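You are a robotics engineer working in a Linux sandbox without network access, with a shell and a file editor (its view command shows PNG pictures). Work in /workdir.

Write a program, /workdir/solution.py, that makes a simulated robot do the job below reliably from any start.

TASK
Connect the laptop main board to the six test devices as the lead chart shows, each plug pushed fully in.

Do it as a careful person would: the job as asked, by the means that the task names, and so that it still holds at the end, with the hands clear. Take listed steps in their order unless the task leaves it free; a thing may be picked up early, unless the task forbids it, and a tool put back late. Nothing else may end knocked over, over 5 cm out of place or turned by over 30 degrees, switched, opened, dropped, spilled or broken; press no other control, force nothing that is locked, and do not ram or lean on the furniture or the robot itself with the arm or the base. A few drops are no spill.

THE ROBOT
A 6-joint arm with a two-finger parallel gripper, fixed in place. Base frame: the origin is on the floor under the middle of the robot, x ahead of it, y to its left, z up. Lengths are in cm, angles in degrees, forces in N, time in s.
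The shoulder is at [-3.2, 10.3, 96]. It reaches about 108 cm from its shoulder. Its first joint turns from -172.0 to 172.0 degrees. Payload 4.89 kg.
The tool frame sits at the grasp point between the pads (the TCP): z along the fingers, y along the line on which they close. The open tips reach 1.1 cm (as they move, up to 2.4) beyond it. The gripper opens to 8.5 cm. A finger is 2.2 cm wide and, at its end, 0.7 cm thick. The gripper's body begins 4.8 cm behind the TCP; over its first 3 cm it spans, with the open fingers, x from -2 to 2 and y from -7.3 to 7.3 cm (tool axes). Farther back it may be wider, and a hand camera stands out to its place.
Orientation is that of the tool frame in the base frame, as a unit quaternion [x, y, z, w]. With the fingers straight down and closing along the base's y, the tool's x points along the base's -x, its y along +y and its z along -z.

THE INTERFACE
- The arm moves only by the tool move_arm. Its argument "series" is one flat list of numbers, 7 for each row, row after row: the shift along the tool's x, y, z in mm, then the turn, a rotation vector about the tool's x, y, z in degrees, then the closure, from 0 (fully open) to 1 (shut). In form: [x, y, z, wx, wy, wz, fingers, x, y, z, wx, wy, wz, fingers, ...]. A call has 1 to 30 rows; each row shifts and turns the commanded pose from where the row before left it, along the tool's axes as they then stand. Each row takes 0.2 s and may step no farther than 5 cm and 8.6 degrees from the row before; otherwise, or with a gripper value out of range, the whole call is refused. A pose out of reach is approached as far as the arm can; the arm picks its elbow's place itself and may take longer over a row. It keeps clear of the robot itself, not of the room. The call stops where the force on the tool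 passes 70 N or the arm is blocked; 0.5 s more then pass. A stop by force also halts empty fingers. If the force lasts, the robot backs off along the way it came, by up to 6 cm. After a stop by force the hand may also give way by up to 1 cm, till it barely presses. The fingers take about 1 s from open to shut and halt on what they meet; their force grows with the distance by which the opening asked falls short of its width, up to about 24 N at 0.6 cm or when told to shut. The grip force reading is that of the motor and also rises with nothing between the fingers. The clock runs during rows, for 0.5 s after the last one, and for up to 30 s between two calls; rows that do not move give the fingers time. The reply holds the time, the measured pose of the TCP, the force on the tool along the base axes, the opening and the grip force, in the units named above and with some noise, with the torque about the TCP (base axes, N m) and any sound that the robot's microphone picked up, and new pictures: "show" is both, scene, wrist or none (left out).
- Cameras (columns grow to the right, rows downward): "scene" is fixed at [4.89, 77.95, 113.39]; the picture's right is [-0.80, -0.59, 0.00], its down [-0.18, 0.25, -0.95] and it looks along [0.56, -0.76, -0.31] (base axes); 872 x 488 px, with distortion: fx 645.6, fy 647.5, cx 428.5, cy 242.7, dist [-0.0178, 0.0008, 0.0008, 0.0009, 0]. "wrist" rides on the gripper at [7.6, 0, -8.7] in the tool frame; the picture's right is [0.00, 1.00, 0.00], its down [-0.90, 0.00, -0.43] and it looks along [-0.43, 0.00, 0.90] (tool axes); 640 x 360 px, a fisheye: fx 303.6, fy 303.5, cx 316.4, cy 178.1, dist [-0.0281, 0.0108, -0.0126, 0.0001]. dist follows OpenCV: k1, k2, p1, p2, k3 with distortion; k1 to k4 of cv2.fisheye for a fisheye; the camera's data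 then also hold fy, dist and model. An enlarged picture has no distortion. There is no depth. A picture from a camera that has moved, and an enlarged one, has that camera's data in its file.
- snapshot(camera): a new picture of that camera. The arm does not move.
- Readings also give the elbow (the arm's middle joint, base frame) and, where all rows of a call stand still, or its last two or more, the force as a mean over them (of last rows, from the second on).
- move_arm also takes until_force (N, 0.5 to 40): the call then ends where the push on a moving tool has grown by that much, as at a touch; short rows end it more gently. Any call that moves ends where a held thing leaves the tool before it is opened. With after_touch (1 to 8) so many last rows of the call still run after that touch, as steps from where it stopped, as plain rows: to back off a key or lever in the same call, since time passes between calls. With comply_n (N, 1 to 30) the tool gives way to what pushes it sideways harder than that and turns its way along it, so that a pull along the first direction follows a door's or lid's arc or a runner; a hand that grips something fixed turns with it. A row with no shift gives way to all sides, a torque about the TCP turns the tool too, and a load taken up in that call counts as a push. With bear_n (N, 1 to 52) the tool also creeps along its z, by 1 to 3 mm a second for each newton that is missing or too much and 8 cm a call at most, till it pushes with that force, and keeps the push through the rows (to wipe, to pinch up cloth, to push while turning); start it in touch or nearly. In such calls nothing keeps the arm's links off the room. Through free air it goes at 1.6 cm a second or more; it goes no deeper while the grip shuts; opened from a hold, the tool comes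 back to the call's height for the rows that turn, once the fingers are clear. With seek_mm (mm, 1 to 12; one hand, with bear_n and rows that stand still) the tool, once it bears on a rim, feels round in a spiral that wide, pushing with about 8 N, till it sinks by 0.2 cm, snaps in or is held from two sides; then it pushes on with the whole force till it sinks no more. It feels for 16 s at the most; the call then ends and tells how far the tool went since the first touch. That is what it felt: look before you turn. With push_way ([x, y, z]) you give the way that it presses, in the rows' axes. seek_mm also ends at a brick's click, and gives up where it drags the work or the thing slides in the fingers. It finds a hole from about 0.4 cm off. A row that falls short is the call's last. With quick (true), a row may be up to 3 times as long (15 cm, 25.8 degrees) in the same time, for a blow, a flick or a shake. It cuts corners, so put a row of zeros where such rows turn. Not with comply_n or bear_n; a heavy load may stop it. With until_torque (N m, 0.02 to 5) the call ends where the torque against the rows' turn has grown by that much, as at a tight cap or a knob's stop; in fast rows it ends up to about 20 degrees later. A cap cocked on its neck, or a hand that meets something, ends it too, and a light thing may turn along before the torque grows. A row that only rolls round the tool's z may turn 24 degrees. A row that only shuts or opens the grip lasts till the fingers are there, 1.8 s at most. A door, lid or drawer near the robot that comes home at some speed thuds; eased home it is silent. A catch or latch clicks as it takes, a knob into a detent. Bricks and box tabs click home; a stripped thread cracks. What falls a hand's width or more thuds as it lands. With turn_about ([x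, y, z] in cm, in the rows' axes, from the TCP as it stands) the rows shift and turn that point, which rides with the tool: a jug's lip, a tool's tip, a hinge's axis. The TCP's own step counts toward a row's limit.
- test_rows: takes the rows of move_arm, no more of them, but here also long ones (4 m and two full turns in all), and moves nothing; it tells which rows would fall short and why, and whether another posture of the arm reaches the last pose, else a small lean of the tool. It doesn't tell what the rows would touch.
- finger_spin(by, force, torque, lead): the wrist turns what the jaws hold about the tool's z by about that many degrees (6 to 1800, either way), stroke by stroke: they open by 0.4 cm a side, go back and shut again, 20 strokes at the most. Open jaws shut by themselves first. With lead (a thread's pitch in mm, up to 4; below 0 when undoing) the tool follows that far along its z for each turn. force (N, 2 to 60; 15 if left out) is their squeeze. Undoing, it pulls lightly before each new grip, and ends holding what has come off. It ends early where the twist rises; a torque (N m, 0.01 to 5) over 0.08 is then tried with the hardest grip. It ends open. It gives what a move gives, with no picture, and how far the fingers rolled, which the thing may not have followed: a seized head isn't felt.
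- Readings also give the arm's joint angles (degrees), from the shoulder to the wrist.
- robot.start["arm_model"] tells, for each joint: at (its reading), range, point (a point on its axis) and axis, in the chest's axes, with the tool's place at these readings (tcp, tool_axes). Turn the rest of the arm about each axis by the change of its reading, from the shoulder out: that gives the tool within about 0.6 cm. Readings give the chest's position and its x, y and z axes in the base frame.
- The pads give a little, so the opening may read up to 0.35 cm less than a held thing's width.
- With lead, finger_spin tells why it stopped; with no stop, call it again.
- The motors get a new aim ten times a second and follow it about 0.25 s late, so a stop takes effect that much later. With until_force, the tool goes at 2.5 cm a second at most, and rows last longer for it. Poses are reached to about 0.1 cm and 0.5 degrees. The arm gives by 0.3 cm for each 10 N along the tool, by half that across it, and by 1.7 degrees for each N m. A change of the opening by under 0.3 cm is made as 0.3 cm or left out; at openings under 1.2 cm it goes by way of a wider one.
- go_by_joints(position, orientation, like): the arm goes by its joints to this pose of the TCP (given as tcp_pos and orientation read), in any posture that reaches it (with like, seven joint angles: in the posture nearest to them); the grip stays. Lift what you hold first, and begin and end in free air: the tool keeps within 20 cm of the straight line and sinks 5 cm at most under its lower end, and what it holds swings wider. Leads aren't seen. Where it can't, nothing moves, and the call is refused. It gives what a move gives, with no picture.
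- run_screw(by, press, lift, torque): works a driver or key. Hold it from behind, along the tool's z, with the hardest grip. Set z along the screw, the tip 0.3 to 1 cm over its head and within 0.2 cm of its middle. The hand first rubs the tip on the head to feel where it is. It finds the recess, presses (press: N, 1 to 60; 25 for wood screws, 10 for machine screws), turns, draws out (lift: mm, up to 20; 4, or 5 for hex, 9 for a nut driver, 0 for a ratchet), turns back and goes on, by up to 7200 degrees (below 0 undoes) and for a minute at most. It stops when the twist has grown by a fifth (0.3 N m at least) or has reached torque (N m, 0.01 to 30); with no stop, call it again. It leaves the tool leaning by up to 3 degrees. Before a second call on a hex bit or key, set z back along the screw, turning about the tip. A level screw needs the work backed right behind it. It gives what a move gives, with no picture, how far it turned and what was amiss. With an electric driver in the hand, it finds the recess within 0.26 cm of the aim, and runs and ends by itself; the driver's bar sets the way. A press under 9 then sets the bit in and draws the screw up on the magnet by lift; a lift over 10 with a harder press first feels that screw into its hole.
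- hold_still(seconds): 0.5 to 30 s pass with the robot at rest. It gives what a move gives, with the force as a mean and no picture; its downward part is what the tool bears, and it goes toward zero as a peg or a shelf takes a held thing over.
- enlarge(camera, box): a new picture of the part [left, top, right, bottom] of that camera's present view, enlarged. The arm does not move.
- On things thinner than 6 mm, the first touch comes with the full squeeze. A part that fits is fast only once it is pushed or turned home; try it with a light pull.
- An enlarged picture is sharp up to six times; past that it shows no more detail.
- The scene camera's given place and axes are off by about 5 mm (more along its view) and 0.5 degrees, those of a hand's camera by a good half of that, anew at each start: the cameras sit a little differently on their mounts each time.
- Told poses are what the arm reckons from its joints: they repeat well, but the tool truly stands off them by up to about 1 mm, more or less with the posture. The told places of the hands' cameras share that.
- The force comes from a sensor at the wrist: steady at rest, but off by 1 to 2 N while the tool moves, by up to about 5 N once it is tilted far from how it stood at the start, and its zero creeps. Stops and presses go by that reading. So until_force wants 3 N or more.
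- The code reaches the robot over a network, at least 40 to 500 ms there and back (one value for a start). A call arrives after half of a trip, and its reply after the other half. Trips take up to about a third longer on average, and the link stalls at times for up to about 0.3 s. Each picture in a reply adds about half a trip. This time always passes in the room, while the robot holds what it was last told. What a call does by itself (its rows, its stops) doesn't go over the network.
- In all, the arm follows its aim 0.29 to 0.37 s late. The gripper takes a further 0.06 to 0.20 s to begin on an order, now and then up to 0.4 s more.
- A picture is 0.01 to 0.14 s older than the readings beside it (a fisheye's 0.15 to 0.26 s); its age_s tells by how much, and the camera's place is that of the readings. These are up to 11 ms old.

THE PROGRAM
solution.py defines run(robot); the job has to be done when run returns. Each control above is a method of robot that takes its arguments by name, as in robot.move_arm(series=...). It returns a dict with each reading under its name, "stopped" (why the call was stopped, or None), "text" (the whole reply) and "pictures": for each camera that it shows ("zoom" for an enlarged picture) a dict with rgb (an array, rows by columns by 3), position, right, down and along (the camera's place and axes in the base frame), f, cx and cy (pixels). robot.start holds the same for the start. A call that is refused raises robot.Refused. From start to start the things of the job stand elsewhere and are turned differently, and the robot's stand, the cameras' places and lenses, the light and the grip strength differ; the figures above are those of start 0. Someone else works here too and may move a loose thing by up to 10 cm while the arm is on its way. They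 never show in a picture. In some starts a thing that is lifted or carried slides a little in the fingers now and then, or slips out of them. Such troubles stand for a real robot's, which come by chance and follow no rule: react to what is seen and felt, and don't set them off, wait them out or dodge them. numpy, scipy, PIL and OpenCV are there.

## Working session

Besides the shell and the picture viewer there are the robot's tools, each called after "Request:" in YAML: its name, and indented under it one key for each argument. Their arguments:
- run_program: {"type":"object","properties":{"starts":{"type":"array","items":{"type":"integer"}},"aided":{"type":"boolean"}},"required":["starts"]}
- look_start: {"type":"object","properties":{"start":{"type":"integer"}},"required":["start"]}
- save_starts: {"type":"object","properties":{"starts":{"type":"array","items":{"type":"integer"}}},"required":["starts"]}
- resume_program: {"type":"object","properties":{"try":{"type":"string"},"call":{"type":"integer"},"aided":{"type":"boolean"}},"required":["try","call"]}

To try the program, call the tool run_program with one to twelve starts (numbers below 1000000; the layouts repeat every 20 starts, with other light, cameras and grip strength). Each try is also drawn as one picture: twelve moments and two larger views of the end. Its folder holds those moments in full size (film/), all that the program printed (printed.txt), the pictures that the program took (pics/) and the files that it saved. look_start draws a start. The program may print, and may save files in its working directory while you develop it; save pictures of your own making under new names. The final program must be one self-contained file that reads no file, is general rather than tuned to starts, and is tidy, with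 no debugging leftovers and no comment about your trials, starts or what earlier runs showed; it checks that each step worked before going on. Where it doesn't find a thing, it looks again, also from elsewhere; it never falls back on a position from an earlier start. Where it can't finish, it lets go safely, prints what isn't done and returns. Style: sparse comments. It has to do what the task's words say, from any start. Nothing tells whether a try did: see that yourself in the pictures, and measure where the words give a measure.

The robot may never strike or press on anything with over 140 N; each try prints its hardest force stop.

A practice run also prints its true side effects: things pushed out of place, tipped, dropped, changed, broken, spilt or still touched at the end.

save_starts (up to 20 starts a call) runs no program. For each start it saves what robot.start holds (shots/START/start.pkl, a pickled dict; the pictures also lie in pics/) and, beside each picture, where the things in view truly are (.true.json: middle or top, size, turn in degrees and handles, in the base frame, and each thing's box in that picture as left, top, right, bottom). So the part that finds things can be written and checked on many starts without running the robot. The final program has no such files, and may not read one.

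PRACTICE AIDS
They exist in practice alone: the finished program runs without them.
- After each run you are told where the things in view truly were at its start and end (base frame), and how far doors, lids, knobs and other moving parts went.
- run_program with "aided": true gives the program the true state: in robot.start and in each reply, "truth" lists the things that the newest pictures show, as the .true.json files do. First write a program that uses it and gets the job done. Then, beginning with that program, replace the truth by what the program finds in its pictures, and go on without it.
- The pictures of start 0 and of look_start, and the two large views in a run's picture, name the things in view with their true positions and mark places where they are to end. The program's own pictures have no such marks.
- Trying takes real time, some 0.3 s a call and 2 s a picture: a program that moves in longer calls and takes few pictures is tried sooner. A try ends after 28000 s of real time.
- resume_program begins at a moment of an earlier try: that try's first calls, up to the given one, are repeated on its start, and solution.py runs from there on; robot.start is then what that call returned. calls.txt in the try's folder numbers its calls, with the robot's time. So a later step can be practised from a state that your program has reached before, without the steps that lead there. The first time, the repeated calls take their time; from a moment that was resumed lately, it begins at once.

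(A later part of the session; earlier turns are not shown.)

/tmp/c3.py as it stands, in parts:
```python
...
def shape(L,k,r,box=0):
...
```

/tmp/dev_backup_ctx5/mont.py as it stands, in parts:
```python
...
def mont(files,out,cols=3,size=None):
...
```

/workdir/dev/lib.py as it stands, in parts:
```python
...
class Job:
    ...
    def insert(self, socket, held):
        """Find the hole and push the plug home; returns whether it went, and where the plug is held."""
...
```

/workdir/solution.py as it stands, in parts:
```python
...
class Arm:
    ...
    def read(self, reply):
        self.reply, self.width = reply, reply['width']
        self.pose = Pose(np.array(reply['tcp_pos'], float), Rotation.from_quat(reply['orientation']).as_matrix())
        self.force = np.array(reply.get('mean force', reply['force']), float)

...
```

```bash
cd /workdir && sed -n 780,1130p solution.py
```

```text
        spots = [Pose(self.board([a, np.clip(y + b, -36, 35), lead.height / 2]), self.board.R)
                 for a in np.arange(-16, -6.9, 1.5) for b in np.arange(-8, 8.1, 0.5)]
        return min(spots, key=lambda spot: self.plan_at(spot).clutter(spot, (-2.5, 3), (-2.3, 2.3))
                   + 0.12 * sum(s.buries(lead, spot) for s in self.sockets)
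                   + 0.006 * np.linalg.norm(spot.p - near) + 0.004 * abs(socket.pose.local(spot.p)[1]))

    # ------------------------------------------------------------ picking it up

    def straddle(self, lead, plug, lean, along=0.0, aside=0.0):
        """The tool's pose with the pads as deep beside the plug as the bench allows."""
        yaw, pitch, _ = angles(plug.R)
        R = hand(turn(yaw, pitch), lean)
        tip = plug([along - 0.1, aside, 0])
        lowest = max(tip[2] - lead.height / 2 - 0.2, self.board.p[2]) + 0.08
        tip[2] = lowest + 1.1 * abs(np.sin(np.radians(lean + pitch)))
        return Pose(tip - TIP * R[:, 2], R)

    def can_grasp(self, tool, opening):
        """Can the open fingers come down there, clear of the rig and of the plugs that are in?"""
        for socket in self.sockets:
            y, z = socket.lead.width / 2, socket.lead.height / 2
            plug = np.concatenate([block((-BODY / 2, BODY / 2), (-y, y), (-z, z), (8, 4, 2)),
                                   block((-BODY / 2 - BOOT, 0), (-0.3, 0.3), (-0.3, 0.3), (8, 4, 2))])
            across = np.abs(tool.local(socket.seat()(plug))[..., :2])
            if socket.filled and np.all(across < [1.15, opening / 2 + PAD], -1).any():
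                return False
        x, y, z = self.board.local(tool(HAND)).T
        return np.all((x < -0.3) | (z > np.where(np.abs(y) < 11.5, 6.5, 12.5)))

    def approach(self, socket, plug):
        """(lean, twist) of the hand that suits both the plug and its socket, or None."""
        toward = -np.sign(angles(self.board.R.T @ plug.R)[0])
        for twist in (0, 20, 40):
            for lean in (13, 20, 28):
                tool = self.straddle(socket.lead, Pose(plug.p, turn(toward * twist) @ plug.R), lean)
                home = Pose(socket.seat(-1.5).p + 2 * UP, hand(socket.pose.R, lean))
                opening = socket.lead.width + (2.6 if twist else 1.0)
                if self.can_grasp(tool, opening) and self.arm.reaches(backed(tool, HOVER), tool, home):
                    return lean, toward * twist
        return None

    def inspect(self, lead, plug, tool):
        """Two close looks, the last from right above: the plug's exact pose and the views."""
        arm, views = self.arm, []
        above = backed(tool, HOVER)
        side = tool.R[:, 1] * (-7 if tool.R[:, 1] @ self.board.R[:, 0] > 0 else 7)
        for pose in (Pose(above.p + side + UP, above.R), above):
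            arm.move(pose, rest=2)
            views.append(arm.look(plug.p + 0.7 * UP, 170))
        x, y, _ = self.board.local(plug.p)
        plan = Plan(views[1], self.board, lead.height / 2, (x - 6, min(x + 6, 0.4)), (y - 6, y + 6))
        starts = [f[1] for f in plan.plugs(lead) if np.linalg.norm(f[1].p - plug.p) < 3][:1] or [plug]
        sigma = [0.8, 0.8, 0.8, 0.1 if lead.round else 8, 10, 10]
        eye = views[1].origin - starts[0].p
        best, share = None, 0
        for rise in (0, 0.6, 1.3):
            fit = fit_plug(views, Pose(starts[0].p + eye * rise / eye[2], starts[0].R), lead, sigma)
            best, share = max((best, share), fit, key=lambda f: f[1])
            if share > 0.85:
                break
        # At the foot of the rig, a colour bar can pass for a plug.
        if share > (0.7 if x > -3 else 0.5):
            lying = self.board.p[2] + lead.height / 2 + 1.1 * max(abs(best.R[2, 0]) - 0.04, 0)
            return best.settled(lying, views[1].origin), views
        self.mirages.append((lead, plug.p))
        return None, views

    def finger_room(self, lead, plug, lean, views):
        """(hindrance, shift along the plug, room on its left and right) that keep other leads out of the grasp."""
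        maps, edge = [foreign(view, lead) for view in views], lead.width / 2

        def fouling(along, room, side):
            tool = self.straddle(lead, plug, lean, along)

            def share(near, far, top):
                points = tool(block((-1.2, 1.2), (side * near, side * far), (TIP - top, TIP), (9, 5, 12)))
                return taken(views, maps, points).reshape(9, 5, 12).max(2).mean()

            return share(edge + room, edge + room + PAD, 4.2) + 0.7 * share(edge + 0.05, edge + room, 4.2)

        costs = {key: fouling(*key) for key in product((0, -0.45), (0.5, 0.25), (1, -1))}
        choices = [(costs[along, left, 1] + costs[along, right, -1] + 0.1 * (abs(along) + 1 - left - right),
                    along, left, right) for along, left, right in product((0, -0.45), (0.5, 0.25), (0.5, 0.25))]
        return min(choices)

    def close_on(self, lead, plug, tool, opening):
        """Come down round the plug and grip it; returns its pose in the tool frame, or None."""
        arm = self.arm
        if abs(arm.width - opening) > 0.25:
            arm.grip(opening)
        arm.move(backed(tool, HOVER - 0.5), backed(tool, 1.8), step=1.5, rest=1)
        arm.shift(tool.p - arm.pose.p, step=0.45, until_force=10)
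        if arm.pose.p[2] - tool.p[2] < 0.4:
            arm.grip(0)
            if abs(arm.width - lead.width) < 0.2:
                x, _, z = arm.pose.local(plug.p)
                axis = plug.R[:, 0] @ arm.pose.R
                lean = np.degrees(np.arctan2(axis[2], np.hypot(axis[0], axis[1])))
                return Pose(np.array([x, 0, z]), hand(turn(), lean).T)
            arm.grip(opening)
        arm.move(backed(tool, HOVER), step=1.5)
        return None

    def snagged(self, view, socket, held, ahead):
        """Does another lead lie across the held plug, up to that far ahead of it?"""
        half = socket.lead.width / 2 - 0.15
        top = block((-BODY / 2, BODY / 2 + ahead), (-half, half), (0.3, 0.3), (16, 7, 1))
        share = taken([view], [foreign(view, socket.lead)], (self.arm.pose * held)(top)).mean()
        # A trace of colour that comes back grasp after grasp is a reflection, not a lead.
        return share > 0.05 + 0.04 * socket.tries

    def fouled(self, socket, held):
        """Is another lead caught in the grasp?"""
        arm, lead = self.arm, socket.lead
        view = arm.look(arm.pose(held.p), 120)
        askew = not lead.round and socket.tries < 4 and fit_held(view, arm.pose, held, lead)[1] < 0.5
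        return askew or abs(arm.width - lead.width) > 0.075 or self.snagged(view, socket, held, 0)

    def pull_clear(self, socket, plug):
        """Take a hemmed-in plug by its cable and lay it where there is room."""
        arm, cable = self.arm, replace(socket.lead, width=CABLE, height=CABLE)
        self.plans = [self.look_down(-13, np.clip(self.board.local(plug.p)[1], -34, 34))]
        grasps = [(self.cramped(pose, CABLE) + 0.03 * k, pose, self.straddle(cable, pose, 5))
                  for k, pose in enumerate(self.plans[0].cable(socket.lead, plug))]
        for _, pose, tool in sorted(grasps, key=lambda grasp: grasp[0]):
            if self.can_grasp(tool, CABLE + 1.1) and arm.reaches(backed(tool, HOVER), tool):
                arm.move(backed(tool, HOVER + 2), rest=2)
                if self.close_on(cable, pose, tool, CABLE + 1.1) is not None:
                    self.put_down(socket, arm.pose.inverse() * plug, 0.7)
                return

    def pick_up(self, socket, rough):
        """Grip the plug so that it can be plugged in; returns its pose in the tool frame, or None."""
        arm, lead = self.arm, socket.lead
        lean, twist = self.approach(socket, rough) or (28, -angles(self.board.R.T @ rough.R)[0])
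        arm.closure = 1 - (lead.width + 1.0) / 8.5
        plug, views = self.inspect(lead, rough, self.straddle(lead, Pose(rough.p, turn(twist) @ rough.R), lean))
        if plug is None:
            return None
        for other in self.sockets:
            if other.lead is lead and np.linalg.norm(other.seat().p - plug.p) < 1.2:
                self.mirages.append((lead, rough.p))
                self.confirm(other)
                return None
        socket.tries += 1
        way = self.approach(socket, plug)
        lean, twist = way or (lean, twist)
        hindrance, along, left, right = (0, 0, 1.3, 1.3) if twist else self.finger_room(lead, plug, lean, views)
        tool = self.straddle(lead, Pose(plug.p, turn(twist) @ plug.R), lean, along, (left - right) / 2)
        opening, held = lead.width + left + right, None
        if way and self.can_grasp(tool, opening) and (hindrance < 0.6 or socket.tries % 3 == 0):
            held = self.close_on(lead, plug, tool, opening)
        if held is not None and not twist and self.fouled(socket, held):
            self.let_go(lead)
            held = None
        if held is None:
            self.pull_clear(socket, plug)
        elif twist:
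            self.put_down(socket, held, 0.7)
        return None if twist else held

    def carry(self, socket, held):
        """Draw the nose out from under other leads, lift the plug over them and bring it to the socket."""
        arm, lead = self.arm, socket.lead
        plug = arm.pose * held
        out = plug([-lead.nose - 0.7, 0, 0]) + 0.5 * UP
        x, y, z = self.board.local(out)
        overhead = any(s.done and abs(s.pose.local(out)[1]) < 3.0 for s in self.sockets)
        x = min(x, -BODY / 2 - lead.nose - (4.0 if overhead else 1.0))
        front = socket.seat(lead.nose + 0.8)
        path = [Pose(out, plug.R), Pose(self.board([x, y, z]), plug.R),
                Pose(self.board([x, y, PORT_HEIGHT + 1.9]) - 0.8 * plug.R[:, 0], plug.R),
                Pose(front.p + 1.9 * UP, front.R), front]
        return arm.move(*(pose * held.inverse() for pose in path), step=1.5, rest=2)

    def put_down(self, socket, held, height):
        """Lay the plug on a clear patch, carrying it that high above the bench."""
        arm, plug = self.arm, self.arm.pose * held
        if arm.width > 0.12:
            spot = self.free_spot(socket, plug.p)
            lift = max(spot.p[2] + height - plug.p[2], 0) * UP
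            path = [Pose(plug([-1.5, 0, 0]) + lift, plug.R), Pose(spot.p + height * UP, spot.R),
                    Pose(spot.p + 0.7 * UP, spot.R)]
            arm.move(*(pose * held.inverse() for pose in path), step=1.2)
            arm.shift(-0.6 * UP, step=0.3, until_force=6)
        self.let_go(socket.lead)

    def let_go(self, lead):
        self.arm.grip(lead.width + 1.0)
        self.arm.move(backed(self.arm.pose, 2), backed(self.arm.pose, HOVER), step=1.5)

    # ------------------------------------------------------------ plugging it in

    def push(self, socket, held):
        """Push straight ahead in short steps, yielding sideways.

        Returns whether the socket snapped shut and, if the nose met no hole, the gap there."""
        arm, way = self.arm, socket.pose.R[:, 0]
        rest_force, load, stride = arm.force, np.zeros(3), 0.45
        snapped, touch, entered, gap = False, None, False, np.inf
        for _ in range(20):
            arm.shift(way * stride + 0.4 * (load - (load @ way) * way) / STIFFNESS, step=0.25, rest=2)
            load, before, gap = arm.force - rest_force, gap, socket.gap(arm.pose * held)
            push = -load @ way
            snapped = snapped or 'snap' in arm.reply['text']
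            touch = gap if touch is None and push > 3.5 else touch
            entered = gap < socket.lead.nose - 0.4 or touch is not None and touch - gap > 0.16
            home = snapped and push > 16 and before - gap < 0.05
            if home or push > (27 if entered else 17) or gap < -0.5 or arm.reply['stopped']:
                break
            stride = np.clip((21 - push) / 40, 0.16, 0.35)
        arm.relax(rest_force)
        return snapped, None if entered else touch

    def in_hand(self, socket, held):
        """The held plug's pose after a fresh look, or None if it is lost or unfit to go in."""
        arm, lead = self.arm, socket.lead
        if abs(arm.width - lead.width) > 0.2:
            return None
        view = arm.look(arm.pose(held.p), 120)
        seen, share = fit_held(view, arm.pose, held, lead)
        if self.snagged(view, socket, held, lead.nose + 0.5):
            return None
        slid, sight = seen.p - held.p, unit(held.p - arm.camera.p)
        moved = np.linalg.norm(slid - 0.7 * (slid @ sight) * sight) > 0.13 or between(seen.R, held.R) > 4.5
        if share < 0.7 or not moved:
            return held
        return seen if 8 < np.degrees(np.arcsin(seen.R[2, 0])) < 38 else None

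    def insert(self, socket, held):
        """Find the hole and push the plug home; returns whether it went, and where the plug is held."""
        arm, lead, misses = self.arm, socket.lead, 0
        for _ in range(len(SEARCH) + 1):
            seen = self.in_hand(socket, held)
            if seen is None:
                break
            held, (dy, dz) = seen, SEARCH[misses % len(SEARCH)]
            arm.home_in(socket.seat(lead.nose + 0.25).nudged([0, dy, dz + SAG, 0, 0, 0]) * held.inverse())
            arm.send([], rest=2)
            snapped, touch = self.push(socket, held)
            if snapped:
                return True, held
            rise = socket.pose.local(arm.pose(held.p))[2] - SAG
            arm.shift(-(lead.nose + 0.8 - socket.gap(arm.pose * held)) * socket.pose.R[:, 0], step=0.4, rest=2)
            misses = 0 if touch is None else misses + 1
            if touch is None:
                # It jammed in the hole; the height at which it settled tells its tilt.
                tilt = np.degrees(0.75 * rise / (BODY / 2 + lead.nose)) + np.copysign(2.2, rise)
                held = held.nudged([0, 0, 0, 0, tilt, 0])
            elif abs(touch - lead.nose) > 0.1:
                # Only a touch tells well where the plug is along the camera's line of sight.
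                sight = unit(held.p - arm.camera.p)
                held = Pose(held.p + sight * np.clip(touch - lead.nose, -0.4, 0.6) / (sight @ held.R[:, 0]), held.R)
        return False, held

    def check(self, socket):
        """How far the socket's plug stands short of home, or None if none is seen in it."""
        arm, lead = self.arm, socket.lead
        arm.move(Pose(socket.pose([-4.0, 0, 6.8]), hand(socket.pose.R, 20)), rest=2)
        view = arm.look(socket.seat().p, 120)
        sigma = [0.8, 0.1, 0.02, 0.5, 0.5, 0.5]
        fits = [fit_plug([view], socket.seat(gap), lead, sigma, (16, 10, 6, 5, 5)) for gap in (0, 0.35, 0.7)]
        pose, share = max(fits, key=lambda fit: fit[1])
        top = pose(block((-1.1, 1.1), (-0.3 * lead.width, 0.3 * lead.width), (lead.height / 2,) * 2, (12, 5, 1)))
        socket.filled = view.sample(likeness(blur(view.rgb, 1.5), lead, 0.7), top).mean() > 0.65
        if not socket.filled:
            return None
        if share < 0.4:
            return 0.35  # there, but askew
        socket.flush = np.clip(socket.gap(pose), -0.15, socket.flush)
        return socket.gap(pose) - socket.flush

    def confirm(self, socket):
        """See that the socket's plug is fully in, and press it home where it is not."""
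        lead, gap = socket.lead, self.check(socket)
        for _ in range(2):
            if gap is None or gap < 0.08:
                break
            plug = socket.seat(gap)
            held = self.close_on(lead, plug, self.straddle(lead, plug, 13), lead.width + 1.0)
            if held is not None:
                self.push(socket, held)
                self.let_go(lead)
            gap = self.check(socket)
        socket.done = gap is not None and gap < 0.3

    def connect(self, socket, plug):
        held = self.pick_up(socket, plug)
        if held is None:
            return
        home = self.carry(socket, held)
        if home:
            home, held = self.insert(socket, held)
        if home:
            self.let_go(socket.lead)
            self.confirm(socket)
        else:
            self.put_down(socket, held, PORT_HEIGHT + 1.2)

    def move_aside(self, socket, plug):
        held = self.pick_up(socket, plug)
        if held is not None:
            self.put_down(socket, held, 0.7)

    def connect_all(self):
        for places, least, patience in ROUNDS:
            self.mirages = []
            while not all(s.done for s in self.sockets):
                offers = [o for o in self.survey(places, least) if o[0].tries < patience]
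                if not offers or len(self.mirages) > 12:
                    break
                buried = [(s, plug) for s, plug in offers if not s.tries and offers[0][0].buries(s.lead, plug) > 0.4]
                if buried:
                    self.move_aside(*buried[0])
                else:
                    self.connect(*offers[0])

    def work(self):
        self.find_board()
        self.find_mount()
        self.find_ports()
        self.find_devices()
        for _ in range(3):
            self.connect_all()
            connected = [s for s in self.sockets if s.done]
            for socket in sorted(self.sockets, key=lambda s: s.pose.p[1]):
                self.confirm(socket)
            if all(s.done for s in connected):
                break

    def withdraw(self):
        """Let go of whatever is held and lift the hand clear."""
        arm = self.arm
        if arm.closure == 1:
            arm.grip(arm.width + 1.0)
        arm.move(backed(arm.pose, HOVER), step=1.5)
        if self.board:
            arm.move(self.over(-15, 0, 22, 0))


def run(robot):
    job = Job(robot)
    for step in (job.work, job.withdraw):
        try:
            step()
        except (GiveUp, robot.Refused) as reason:
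            print('Stopped:', reason)
    done = {s.name for s in job.sockets if s.done}
    missing = [name for lead in CHART for name in (lead.port, lead.device) if name not in done]
    print('Not connected: ' + ', '.join(missing) if missing else 'All twelve plugs are in.')
```

```bash
cd /workdir && python3 - <<'E'
import ast,builtins,re
src=open('solution.py').read()
t=ast.parse(src)
defs=set();uses={}
for n in ast.walk(t):
    if isinstance(n,(ast.FunctionDef,ast.ClassDef)): defs.add(n.name)
    if isinstance(n,ast.Name) and isinstance(n.ctx,ast.Store): defs.add(n.id)
    if isinstance(n,ast.arg): defs.add(n.arg)
    if isinstance(n,ast.alias): defs.add((n.asname or n.name))
    if isinstance(n,ast.ExceptHandler) and n.name: defs.add(n.name)
    if isinstance(n,ast.Name) and isinstance(n.ctx,ast.Load): uses[n.id]=1
    if isinstance(n,ast.Attribute) and isinstance(n.ctx,ast.Load): uses[n.attr]=1
print('unused',sorted(d for d in defs if d not in uses))
print('undefined',sorted({n.id for n in ast.walk(t) if isinstance(n,ast.Name) and isinstance(n.ctx,ast.Load)}-defs-set(dir(builtins))))
# per function unused locals
for f in ast.walk(t):
    if isinstance(f,ast.FunctionDef):
        st={n.id for n in ast.walk(f) if isinstance(n,ast.Name) and isinstance(n.ctx,ast.Store)}|{a.arg for a in f.args.args}
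        ld={n.id for n in ast.walk(f) if isinstance(n,ast.Name) and isinstance(n.ctx,ast.Load)}
        u=st-ld-{'_','self'}
        if u: print(f.name,u)
attrs={n.attr for n in ast.walk(t) if isinstance(n,ast.Attribute) and isinstance(n.ctx,ast.Store)}
print('attrs unused',[a for a in attrs if a not in uses])
E
md5sum solution.py; ls shots | head -40 | tr '\n' ' '
```

```text
unused ['_', '__call__', '__init__', '__mul__', 'run']
undefined []
attrs unused []
958efeed99c7edc2b62727afcf080903  solution.py
0 1 10 11 12 13 14 15 16 17 18 19 2 3 4 5 6 7 8 9 
```

Request:
run_program:
  starts: [740000,751001,762002,773003,784004,795005,806006,817007,828008,839009]

```text
start 740000: the program ran to its end; ended at 641 s after 474 calls; force stops 0; side effects: none; picture: runs/032_start740000/film.png
truly, at the start (base frame, cm): red test lead middle [56.0, 22.9, 74.3]; red plug middle [62.2, 18.6, 74.5], turned -92.0 degrees; red plug middle [62.5, 26.6, 74.5], turned -92.0 degrees; blue test lead middle [52.1, 23.5, 74.2]; blue plug middle [62.2, 13.1, 74.5], turned -91.0 degrees; blue plug middle [62.6, 33.4, 74.5], turned -91.0 degrees; yellow test lead middle [49.2, 26.8, 74.2]; yellow plug middle [62.1, 9.5, 74.6], turned -94.0 degrees; yellow plug middle [64.5, 42.0, 74.6], turned -94.0 degrees; white test lead middle [45.6, -7.9, 74.2]; white plug middle [62.6, 5.3, 74.4], turned -102.0 degrees; white plug middle [56.0, -26.7, 74.4], turned -102.0 degrees; orange test lead middle [53.6, -8.4, 74.2]; orange plug middle [65.6, -0.5, 74.4], turned -101.0 degrees; orange plug middle [61.6, -20.4, 74.4], turned -101.0 degrees; green test lead middle [49.1, -5.8, 74.6]
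truly, at the end (base frame, cm): red test lead middle [61.4, 20.2, 77.3]; red plug middle [67.7, 16.2, 77.6], turned -90.0 degrees; red plug middle [67.7, 24.2, 77.7], turned -90.0 degrees; blue test lead middle [57.6, 22.7, 75.6]; blue plug middle [67.7, 12.6, 77.6], turned -90.0 degrees; blue plug middle [67.7, 32.9, 77.6], turned -90.0 degrees; yellow test lead middle [53.7, 25.8, 75.1]; yellow plug middle [67.9, 9.0, 77.6], turned -90.0 degrees; yellow plug middle [67.9, 41.6, 77.6], turned -90.0 degrees; white test lead middle [53.7, -10.1, 75.2]; white plug middle [67.7, 5.4, 77.6], turned -90.0 degrees; white plug middle [67.6, -27.2, 77.6], turned -90.0 degrees; orange test lead middle [57.6, -8.3, 75.6]; orange plug middle [67.5, 1.8, 77.6], turned -90.0 degrees; orange plug middle [67.5, -18.5, 77.6], turned -90.0 degrees; green test lead middle [61.4, -5.8, 77.2]
All twelve plugs are in.

start 751001: the program ran to its end; ended at 797 s after 486 calls; force stops 0; side effects: none; picture: runs/032_start751001/film.png
truly, at the start (base frame, cm): red test lead middle [63.5, 20.2, 74.3]; red plug middle [70.9, 18.9, 74.5], turned -68.0 degrees; red plug middle [67.8, 26.3, 74.5], turned -68.0 degrees; blue test lead middle [61.9, 22.7, 74.2]; blue plug middle [72.2, 12.6, 74.5], turned -90.0 degrees; blue plug middle [72.2, 32.9, 74.5], turned -90.0 degrees; yellow test lead middle [51.5, 24.3, 72.9]; yellow plug middle [64.9, 7.6, 74.6], turned -92.0 degrees; yellow plug middle [65.8, 40.2, 74.6], turned -92.0 degrees; white test lead middle [56.2, -9.0, 74.2]; white plug middle [72.0, 5.5, 74.4], turned -97.0 degrees; white plug middle [68.1, -26.8, 74.4], turned -97.0 degrees; orange test lead middle [58.0, -9.5, 74.2]; orange plug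 middle [67.1, 1.6, 74.4], turned -84.0 degrees; orange plug middle [69.3, -18.5, 74.4], turned -84.0 degrees; green test lead middle [63.3, -4.4, 74.3]
truly, at the end (base frame, cm): red test lead middle [71.4, 20.2, 76.7]; red plug middle [77.7, 16.2, 77.5], turned -90.0 degrees; red plug middle [77.7, 24.2, 77.5], turned -90.0 degrees; blue test lead middle [67.6, 22.7, 75.6]; blue plug middle [77.7, 12.6, 77.6], turned -90.0 degrees; blue plug middle [77.7, 32.9, 77.6], turned -90.0 degrees; yellow test lead middle [63.7, 24.7, 75.1]; yellow plug middle [77.9, 9.0, 77.6], turned -90.0 degrees; yellow plug middle [77.9, 41.6, 77.6], turned -90.0 degrees; white test lead middle [63.8, -10.9, 75.2]; white plug middle [77.7, 5.4, 77.6], turned -90.0 degrees; white plug middle [77.6, -27.2, 77.6], turned -90.0 degrees; orange test lead middle [67.6, -8.3, 75.6]; orange plug middle [77.5, 1.8, 77.6], turned -90.0 degrees; orange plug middle [77.5, -18.5, 77.6], turned -90.0 degrees; green test lead middle [71.4, -5.8, 77.3]
All twelve plugs are in.

start 762002: the program ran to its end; ended at 780 s after 533 calls; force stops 0; side effects: none; picture: runs/032_start762002/film.png
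truly, at the start (base frame, cm): red test lead middle [60.2, 26.0, 74.3]; red plug middle [65.1, 20.4, 74.5], turned -107.0 degrees; red plug middle [67.4, 28.0, 74.5], turned -107.0 degrees; blue test lead middle [51.7, 27.1, 74.2]; blue plug middle [58.0, 14.1, 74.5], turned -114.0 degrees; blue plug middle [65.0, 32.8, 74.5], turned -110.0 degrees; yellow test lead middle [53.7, 23.1, 74.4]; yellow plug middle [71.2, 9.4, 74.6], turned -81.0 degrees; yellow plug middle [64.2, 41.2, 74.6], turned -77.0 degrees; white test lead middle [50.8, -13.0, 74.2]; white plug middle [62.3, 5.1, 74.4], turned -82.0 degrees; white plug middle [67.0, -27.1, 74.4], turned -82.0 degrees; orange test lead middle [56.4, -8.7, 74.2]; orange plug middle [66.4, 1.7, 74.4], turned -89.0 degrees; orange plug middle [66.8, -18.6, 74.4], turned -89.0 degrees; green test lead middle [63.8, 2.4, 74.7]
truly, at the end (base frame, cm): red test lead middle [66.3, 20.2, 77.3]; red plug middle [72.7, 16.2, 77.6], turned -90.0 degrees; red plug middle [72.6, 24.2, 77.7], turned -90.0 degrees; blue test lead middle [62.6, 22.7, 75.6]; blue plug middle [72.6, 12.6, 77.6], turned -90.0 degrees; blue plug middle [72.6, 32.9, 77.6], turned -90.0 degrees; yellow test lead middle [58.7, 24.5, 75.2]; yellow plug middle [72.9, 9.0, 77.6], turned -90.0 degrees; yellow plug middle [72.9, 41.6, 77.6], turned -90.0 degrees; white test lead middle [58.6, -11.2, 75.3]; white plug middle [72.7, 5.4, 77.6], turned -90.0 degrees; white plug middle [72.7, -27.2, 77.6], turned -90.0 degrees; orange test lead middle [62.6, -8.3, 75.6]; orange plug middle [72.5, 1.8, 77.6], turned -90.0 degrees; orange plug middle [72.5, -18.5, 77.6], turned -90.0 degrees; green test lead middle [66.4, -5.7, 77.7]
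All twelve plugs are in.

start 773003: the program ran to its end; ended at 633 s after 507 calls; force stops 0; side effects: none; picture: runs/032_start773003/film.png
truly, at the start (base frame, cm): red test lead middle [60.9, 22.9, 74.3]; red plug middle [66.2, 17.6, 74.5], turned -102.0 degrees; red plug middle [68.0, 25.4, 74.5], turned -102.0 degrees; blue test lead middle [56.9, 22.5, 74.2]; blue plug middle [67.5, 12.6, 74.5], turned -89.0 degrees; blue plug middle [67.0, 32.9, 74.5], turned -89.0 degrees; yellow test lead middle [51.4, 24.3, 74.2]; yellow plug middle [69.1, 8.3, 74.6], turned -76.0 degrees; yellow plug middle [61.5, 40.0, 74.6], turned -76.0 degrees; white test lead middle [47.6, -9.9, 73.2]; white plug middle [60.6, 7.1, 74.4], turned -87.0 degrees; white plug middle [62.2, -25.5, 74.4], turned -87.0 degrees; orange test lead middle [59.0, -6.9, 74.2]; orange plug middle [71.6, 0.1, 74.4], turned -106.0 degrees; orange plug middle [66.0, -19.4, 74.4], turned -106.0 degrees; green test lead middle [56.0, -5.7, 74.6]
truly, at the end (base frame, cm): red test lead middle [66.4, 20.2, 77.2]; red plug middle [72.7, 16.2, 77.6], turned -90.0 degrees; red plug middle [72.7, 24.2, 77.6], turned -90.0 degrees; blue test lead middle [62.6, 22.7, 75.6]; blue plug middle [72.6, 12.6, 77.6], turned -90.0 degrees; blue plug middle [72.6, 32.9, 77.6], turned -90.0 degrees; yellow test lead middle [59.0, 27.6, 75.2]; yellow plug middle [72.9, 9.0, 77.6], turned -90.0 degrees; yellow plug middle [72.8, 41.6, 77.6], turned -90.0 degrees; white test lead middle [58.6, -10.3, 75.3]; white plug middle [72.7, 5.4, 77.6], turned -90.0 degrees; white plug middle [72.7, -27.2, 77.6], turned -90.0 degrees; orange test lead middle [62.6, -8.3, 75.5]; orange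 plug middle [72.5, 1.8, 77.6], turned -90.0 degrees; orange plug middle [72.5, -18.5, 77.6], turned -90.0 degrees; green test lead middle [66.4, -5.8, 77.3]
All twelve plugs are in.

start 784004: the program ran to its end; ended at 659 s after 476 calls; force stops 0; side effects: none; picture: runs/032_start784004/film.png
truly, at the start (base frame, cm): red test lead middle [61.1, 27.7, 74.3]; red plug middle [68.6, 27.0, 74.5], turned -63.0 degrees; red plug middle [64.9, 34.1, 74.5], turned -63.0 degrees; blue test lead middle [55.8, 32.9, 74.2]; blue plug middle [65.7, 22.4, 74.5], turned -92.0 degrees; blue plug middle [66.4, 42.7, 74.5], turned -92.0 degrees; yellow test lead middle [55.9, 33.6, 74.2]; yellow plug middle [70.7, 15.9, 74.6], turned -88.0 degrees; yellow plug middle [69.6, 48.5, 74.6], turned -88.0 degrees; white test lead middle [49.6, -3.7, 74.1]; white plug middle [59.2, 15.5, 74.4], turned -76.0 degrees; white plug middle [67.1, -16.1, 74.4], turned -76.0 degrees; orange test lead middle [54.7, -0.1, 74.2]; orange plug middle [63.4, 11.4, 74.4], turned -82.0 degrees; orange plug middle [66.2, -8.6, 74.4], turned -82.0 degrees; green test lead middle [63.0, 0.7, 74.3]
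truly, at the end (base frame, cm): red test lead middle [66.4, 30.2, 77.1]; red plug middle [72.7, 26.2, 77.6], turned -90.0 degrees; red plug middle [72.7, 34.2, 77.6], turned -90.0 degrees; blue test lead middle [62.6, 32.7, 75.6]; blue plug middle [72.6, 22.6, 77.6], turned -90.0 degrees; blue plug middle [72.6, 42.9, 77.6], turned -90.0 degrees; yellow test lead middle [58.5, 36.0, 75.2]; yellow plug middle [72.9, 19.0, 77.6], turned -90.0 degrees; yellow plug middle [72.9, 51.6, 77.6], turned -90.0 degrees; white test lead middle [58.6, -1.2, 75.2]; white plug middle [72.7, 15.4, 77.6], turned -90.0 degrees; white plug middle [72.7, -17.2, 77.6], turned -90.0 degrees; orange test lead middle [62.6, 1.7, 75.6]; orange plug middle [72.5, 11.8, 77.6], turned -90.0 degrees; orange plug middle [72.5, -8.5, 77.6], turned -90.0 degrees; green test lead middle [66.4, 4.2, 77.2]
All twelve plugs are in.

start 795005: the program ran to its end; ended at 720 s after 496 calls; force stops 0; side effects: none; picture: runs/032_start795005/film.png
truly, at the start (base frame, cm): red test lead middle [62.1, 38.4, 74.3]; red plug middle [68.4, 34.4, 74.5], turned -90.0 degrees; red plug middle [68.4, 42.4, 74.5], turned -90.0 degrees; blue test lead middle [54.5, 36.7, 74.2]; blue plug middle [65.5, 27.4, 74.5], turned -85.0 degrees; blue plug middle [63.9, 47.7, 74.5], turned -85.0 degrees; yellow test lead middle [54.5, 37.7, 74.2]; yellow plug middle [69.7, 22.4, 74.6], turned -86.0 degrees; yellow plug middle [67.5, 54.9, 74.6], turned -86.0 degrees; white test lead middle [51.1, 2.8, 74.2]; white plug middle [63.1, 20.6, 74.4], turned -84.0 degrees; white plug middle [66.8, -11.8, 74.4], turned -84.0 degrees; orange test lead middle [53.2, 6.0, 74.2]; orange plug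 middle [62.5, 17.1, 74.4], turned -85.0 degrees; orange plug middle [64.3, -3.2, 74.4], turned -85.0 degrees; green test lead middle [59.3, 2.6, 74.3]
truly, at the end (base frame, cm): red test lead middle [66.4, 35.2, 77.3]; red plug middle [72.7, 31.2, 77.6], turned -90.0 degrees; red plug middle [72.7, 39.2, 77.7], turned -90.0 degrees; blue test lead middle [62.6, 37.7, 75.6]; blue plug middle [72.7, 27.6, 77.6], turned -90.0 degrees; blue plug middle [72.7, 47.9, 77.6], turned -90.0 degrees; yellow test lead middle [58.7, 39.5, 75.2]; yellow plug middle [72.9, 24.0, 77.6], turned -90.0 degrees; yellow plug middle [72.9, 56.6, 77.6], turned -90.0 degrees; white test lead middle [58.6, 4.3, 75.2]; white plug middle [72.7, 20.4, 77.6], turned -90.0 degrees; white plug middle [72.6, -12.2, 77.6], turned -90.0 degrees; orange test lead middle [62.6, 6.7, 75.6]; orange plug middle [72.5, 16.8, 77.6], turned -90.0 degrees; orange plug middle [72.5, -3.5, 77.6], turned -90.0 degrees; green test lead middle [66.4, 9.2, 77.3]
All twelve plugs are in.

start 806006: the program ran to its end; ended at 666 s after 483 calls; force stops 0; side effects: none; picture: runs/032_start806006/film.png
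truly, at the start (base frame, cm): red test lead middle [73.7, 28.4, 74.3]; red plug middle [80.3, 24.8, 74.5], turned -86.0 degrees; red plug middle [79.7, 32.8, 74.5], turned -86.0 degrees; blue test lead middle [63.3, 36.5, 74.2]; blue plug middle [69.7, 23.5, 74.5], turned -109.0 degrees; blue plug middle [76.3, 42.7, 74.5], turned -109.0 degrees; yellow test lead middle [65.7, 35.0, 74.4]; yellow plug middle [79.6, 19.0, 74.6], turned -90.0 degrees; yellow plug middle [79.6, 51.6, 74.6], turned -88.0 degrees; white test lead middle [56.9, -2.7, 73.0]; white plug middle [69.6, 14.4, 74.4], turned -86.0 degrees; white plug middle [71.6, -18.1, 74.4], turned -86.0 degrees; orange test lead middle [65.2, 2.6, 74.2]; orange plug middle [75.7, 12.5, 74.4], turned -92.0 degrees; orange plug middle [75.1, -7.8, 74.4], turned -92.0 degrees; green test lead middle [70.4, -1.2, 74.3]
truly, at the end (base frame, cm): red test lead middle [76.3, 30.2, 77.4]; red plug middle [82.7, 26.2, 77.6], turned -90.0 degrees; red plug middle [82.6, 34.2, 77.7], turned -90.0 degrees; blue test lead middle [72.6, 32.7, 75.5]; blue plug middle [82.6, 22.6, 77.6], turned -90.0 degrees; blue plug middle [82.6, 42.9, 77.6], turned -90.0 degrees; yellow test lead middle [68.6, 34.8, 75.2]; yellow plug middle [82.9, 19.0, 77.6], turned -90.0 degrees; yellow plug middle [82.9, 51.6, 77.6], turned -90.0 degrees; white test lead middle [68.6, -0.7, 75.3]; white plug middle [82.7, 15.4, 77.6], turned -90.0 degrees; white plug middle [82.7, -17.2, 77.6], turned -90.0 degrees; orange test lead middle [72.6, 1.7, 75.6]; orange plug middle [82.5, 11.8, 77.6], turned -90.0 degrees; orange plug middle [82.5, -8.5, 77.6], turned -90.0 degrees; green test lead middle [76.4, 4.2, 77.3]
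All twelve plugs are in.

start 817007: the program ran to its end; ended at 834 s after 495 calls; force stops 0; side effects: none; picture: runs/032_start817007/film.png
truly, at the start (base frame, cm): red test lead middle [59.6, 20.7, 74.3]; red plug middle [66.4, 17.5, 74.5], turned -83.0 degrees; red plug middle [65.4, 25.4, 74.5], turned -83.0 degrees; blue test lead middle [57.1, 23.1, 74.2]; blue plug middle [67.1, 12.7, 74.5], turned -91.0 degrees; blue plug middle [67.6, 33.0, 74.5], turned -91.0 degrees; yellow test lead middle [51.1, 25.4, 74.2]; yellow plug middle [65.4, 9.3, 74.6], turned -89.0 degrees; yellow plug middle [65.0, 41.9, 74.6], turned -89.0 degrees; white test lead middle [53.9, -7.9, 74.2]; white plug middle [70.8, 5.4, 74.4], turned -95.0 degrees; white plug middle [65.1, -26.6, 74.4], turned -101.0 degrees; orange test lead middle [55.9, -8.9, 74.2]; orange plug middle [68.1, -1.4, 74.4], turned -104.0 degrees; orange plug middle [63.5, -21.2, 74.4], turned -103.0 degrees; green test lead middle [54.4, -1.4, 74.5]
truly, at the end (base frame, cm): red test lead middle [66.4, 20.2, 77.1]; red plug middle [72.7, 16.2, 77.6], turned -90.0 degrees; red plug middle [72.7, 24.2, 77.6], turned -90.0 degrees; blue test lead middle [62.6, 22.7, 75.6]; blue plug middle [72.6, 12.6, 77.6], turned -90.0 degrees; blue plug middle [72.6, 32.9, 77.6], turned -90.0 degrees; yellow test lead middle [58.6, 25.0, 75.1]; yellow plug middle [72.9, 9.0, 77.6], turned -90.0 degrees; yellow plug middle [72.9, 41.6, 77.6], turned -90.0 degrees; white test lead middle [58.7, -10.4, 75.2]; white plug middle [72.7, 5.4, 77.6], turned -90.0 degrees; white plug middle [72.7, -27.2, 77.6], turned -90.0 degrees; orange test lead middle [62.6, -8.3, 75.6]; orange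 plug middle [72.5, 1.8, 77.6], turned -90.0 degrees; orange plug middle [72.5, -18.5, 77.6], turned -90.0 degrees; green test lead middle [66.4, -5.8, 77.3]
All twelve plugs are in.

start 828008: the program ran to its end; ended at 912 s after 499 calls; force stops 0; side effects: none; picture: runs/032_start828008/film.png
truly, at the start (base frame, cm): red test lead middle [74.3, 21.9, 74.3]; red plug middle [79.7, 16.8, 74.5], turned -101.0 degrees; red plug middle [81.2, 24.7, 74.5], turned -101.0 degrees; blue test lead middle [71.9, 22.7, 74.2]; blue plug middle [82.2, 12.6, 74.5], turned -90.0 degrees; blue plug middle [82.2, 32.9, 74.5], turned -90.0 degrees; yellow test lead middle [63.8, 23.7, 73.9]; yellow plug middle [79.3, 8.8, 74.6], turned -85.0 degrees; yellow plug middle [76.4, 41.2, 74.6], turned -85.0 degrees; white test lead middle [62.8, -11.5, 73.2]; white plug middle [75.9, 5.4, 74.4], turned -88.0 degrees; white plug middle [77.2, -27.1, 74.4], turned -88.0 degrees; orange test lead middle [67.4, -6.7, 74.2]; orange plug middle [78.9, 1.9, 74.4], turned -98.0 degrees; orange plug middle [76.1, -18.2, 74.4], turned -98.0 degrees; green test lead middle [75.7, -4.2, 74.3]
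truly, at the end (base frame, cm): red test lead middle [81.4, 20.2, 77.2]; red plug middle [87.7, 16.2, 77.6], turned -90.0 degrees; red plug middle [87.7, 24.2, 77.6], turned -90.0 degrees; blue test lead middle [77.6, 22.7, 75.5]; blue plug middle [87.7, 12.6, 77.6], turned -90.0 degrees; blue plug middle [87.6, 32.9, 77.5], turned -90.0 degrees; yellow test lead middle [73.7, 24.6, 75.1]; yellow plug middle [87.9, 9.0, 77.6], turned -90.0 degrees; yellow plug middle [87.9, 41.6, 77.6], turned -90.0 degrees; white test lead middle [73.8, -11.1, 75.2]; white plug middle [87.7, 5.4, 77.6], turned -90.0 degrees; white plug middle [87.6, -27.3, 77.6], turned -90.0 degrees; orange test lead middle [77.6, -8.3, 75.6]; orange plug middle [87.5, 1.8, 77.6], turned -90.0 degrees; orange plug middle [87.5, -18.5, 77.6], turned -90.0 degrees; green test lead middle [81.4, -5.8, 77.3]
All twelve plugs are in.

start 839009: the program ran to its end; ended at 791 s after 535 calls; force stops 0; side effects: none; picture: runs/032_start839009/film.png
truly, at the start (base frame, cm): red test lead middle [64.1, 28.0, 74.3]; red plug middle [71.9, 27.3, 74.5], turned -58.0 degrees; red plug middle [67.7, 34.0, 74.5], turned -58.0 degrees; blue test lead middle [57.2, 36.1, 74.2]; blue plug middle [65.4, 24.2, 74.5], turned -101.0 degrees; blue plug middle [69.3, 44.1, 74.5], turned -101.0 degrees; yellow test lead middle [56.2, 34.6, 74.2]; yellow plug middle [72.2, 20.0, 74.6], turned -83.0 degrees; yellow plug middle [68.4, 52.4, 74.6], turned -83.0 degrees; white test lead middle [52.1, 1.3, 73.4]; white plug middle [68.0, 15.5, 74.4], turned -98.0 degrees; white plug middle [63.7, -16.8, 74.4], turned -98.0 degrees; orange test lead middle [61.7, -2.1, 74.2]; orange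 plug middle [69.1, 10.2, 74.4], turned -76.0 degrees; orange plug middle [74.1, -9.4, 74.4], turned -76.0 degrees; green test lead middle [64.7, 0.1, 74.3]
truly, at the end (base frame, cm): red test lead middle [71.4, 30.9, 77.2]; red plug middle [77.7, 26.2, 77.6], turned -90.0 degrees; red plug middle [77.7, 34.2, 77.6], turned -90.0 degrees; blue test lead middle [67.6, 32.7, 75.7]; blue plug middle [77.6, 22.6, 77.7], turned -90.0 degrees; blue plug middle [77.6, 42.9, 77.6], turned -90.0 degrees; yellow test lead middle [63.7, 34.7, 75.1]; yellow plug middle [77.9, 19.0, 77.6], turned -90.0 degrees; yellow plug middle [77.9, 51.6, 77.6], turned -90.0 degrees; white test lead middle [63.7, -0.2, 75.3]; white plug middle [77.7, 15.4, 77.6], turned -90.0 degrees; white plug middle [77.7, -17.2, 77.6], turned -90.0 degrees; orange test lead middle [67.6, 1.7, 75.6]; orange plug middle [77.5, 11.8, 77.6], turned -90.0 degrees; orange plug middle [77.5, -8.5, 77.6], turned -90.0 degrees; green test lead middle [71.4, 4.2, 77.3]
All twelve plugs are in.
```

```bash
cd /workdir && ls runs/032_start740000 runs/032_start740000/film; ls runs/032_start740000/pics | tail -30; tail -30 runs/032_start740000/calls.txt | cut -c1-200; cat dev/mont.py
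```

```text
runs/032_start740000:
calls.txt
film
film.png
pics
printed.txt
solution.py

runs/032_start740000/film:
00_0s.png
01_27s.png
02_62s.png
03_86s.png
04_109s.png
05_153s.png
06_194s.png
07_270s.png
08_336s.png
09_419s.png
10_577s.png
11_641s.png
477_zoom.json
477_zoom.png
479_zoom.json
479_zoom.png
497_zoom.json
497_zoom.png
499_zoom.json
499_zoom.png
501_zoom.json
501_zoom.png
503_zoom.json
503_zoom.png
505_zoom.json
505_zoom.png
507_zoom.json
507_zoom.png
509_zoom.json
509_zoom.png
511_zoom.json
511_zoom.png
513_zoom.json
513_zoom.png
515_zoom.json
515_zoom.png
517_zoom.json
517_zoom.png
519_zoom.json
519_zoom.png
521_zoom.json
521_zoom.png
445 607.8 s move_arm
446 609.6 s move_arm
447 611.0 s move_arm
448 611.0 s enlarge
449 616.1 s move_arm
450 616.2 s enlarge
451 618.2 s move_arm
452 618.3 s enlarge
453 620.3 s move_arm
454 620.4 s enlarge
455 622.4 s move_arm
456 622.4 s enlarge
457 624.0 s move_arm
458 624.1 s enlarge
459 625.7 s move_arm
460 625.8 s enlarge
461 627.4 s move_arm
462 627.5 s enlarge
463 629.1 s move_arm
464 629.2 s enlarge
465 630.7 s move_arm
466 630.8 s enlarge
467 632.6 s move_arm
468 632.7 s enlarge
469 634.6 s move_arm
470 634.7 s enlarge
471 636.7 s move_arm
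472 636.8 s enlarge
473 638.6 s move_arm
474 641.4 s move_arm
import sys,cv2,numpy as np
def mont(files,out,cols=3,size=None):
    ims=[cv2.imread(f) if isinstance(f,str) else f for f in files]
    if size: ims=[cv2.resize(i,(size,int(i.shape[0]*size/i.shape[1])),interpolation=cv2.INTER_AREA) for i in ims]
    h=max(i.shape[0] for i in ims); w=max(i.shape[1] for i in ims)
    rows=(len(ims)+cols-1)//cols
    M=np.zeros((rows*h,cols*w,3),np.uint8)
    for k,i in enumerate(ims):
        M[k//cols*h:k//cols*h+i.shape[0],k%cols*w:k%cols*w+i.shape[1]]=i
    cv2.imwrite(out,M)
if __name__=='__main__':
    mont(sys.argv[4:],sys.argv[1],int(sys.argv[2]),int(sys.argv[3]) or None)
```

View /workdir/runs/032_start839009/film.png

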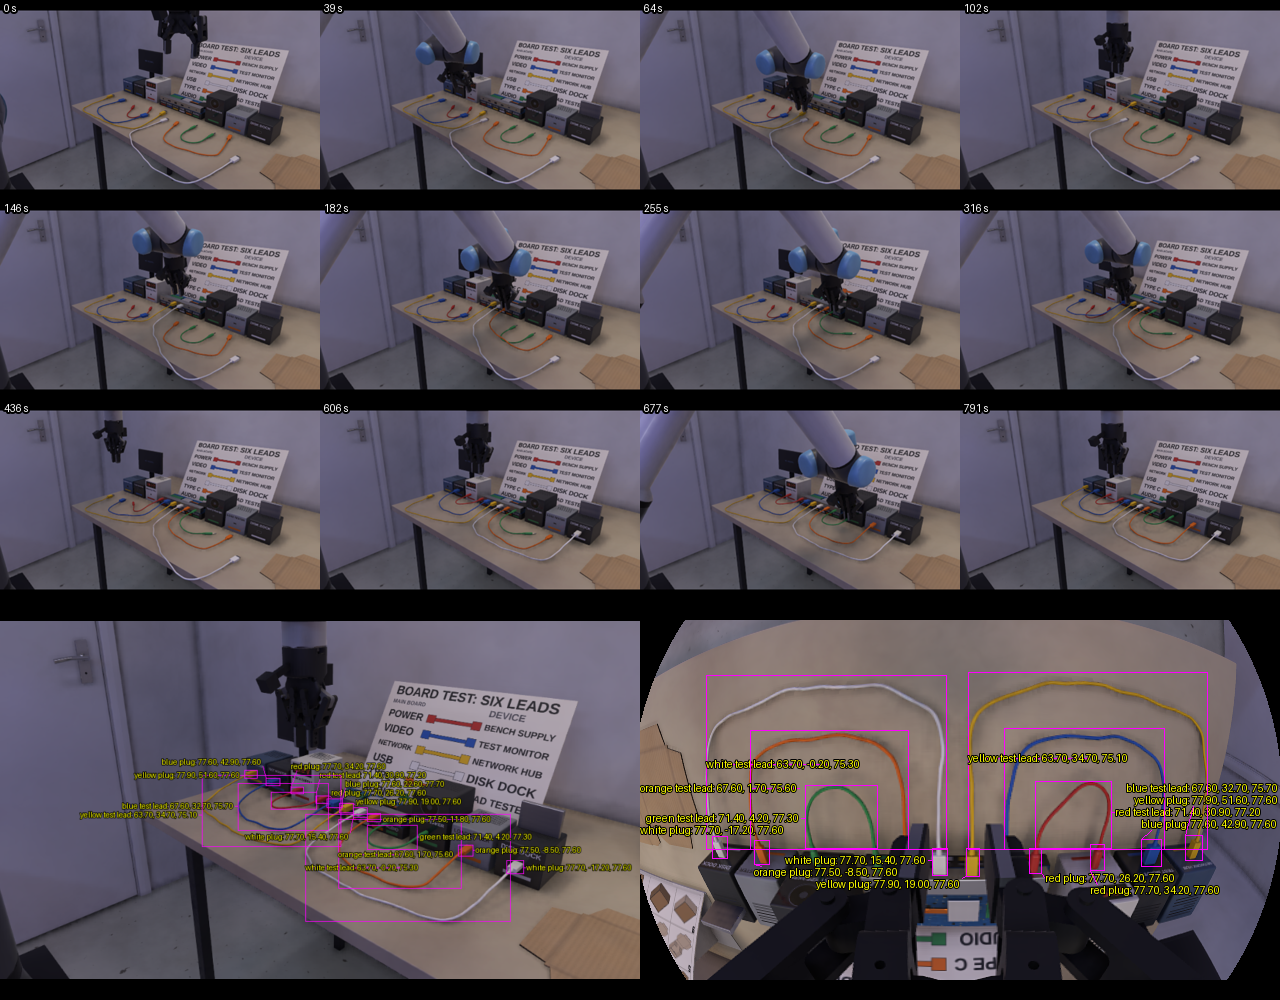

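```bash
cd /workdir && cat > dev/greens.py <<'E'
import sys,glob,cv2
sys.path.insert(0,'dev')
from mont import mont
ims=[]
for d in sorted(glob.glob(sys.argv[1])):
    f=sorted(glob.glob(d+'/pics/*_zoom.png'),key=lambda s:int(s.split('/')[-1].split('_')[0]))[-12:]
    for k in (2,3):
        im=cv2.imread(f[k]); h,w=im.shape[:2]
        im=cv2.resize(im[int(h*.1):int(h*.9),int(w*.15):int(w*.85)],(250,286),interpolation=cv2.INTER_AREA)
        cv2.putText(im,d[-6:],(4,18),0,0.55,(0,255,255),2); ims.append(im)
mont(ims,sys.argv[2],6)
E
python3 dev/greens.py 'runs/032_*' v/greens032.png
for d in runs/032_*; do echo $d $(grep -c enlarge $d/calls.txt) $(wc -l < $d/calls.txt); done; head -5 runs/032_start740000/calls.txt
```

```text
runs/032_start740000 124 474
runs/032_start751001 124 486
runs/032_start762002 130 533
runs/032_start773003 130 507
runs/032_start784004 124 476
runs/032_start795005 124 496
runs/032_start806006 124 483
runs/032_start817007 130 495
runs/032_start828008 125 499
runs/032_start839009 127 535
1 3.0 s move_arm
2 3.1 s enlarge
3 8.3 s move_arm
4 8.4 s enlarge
5 11.0 s move_arm
```

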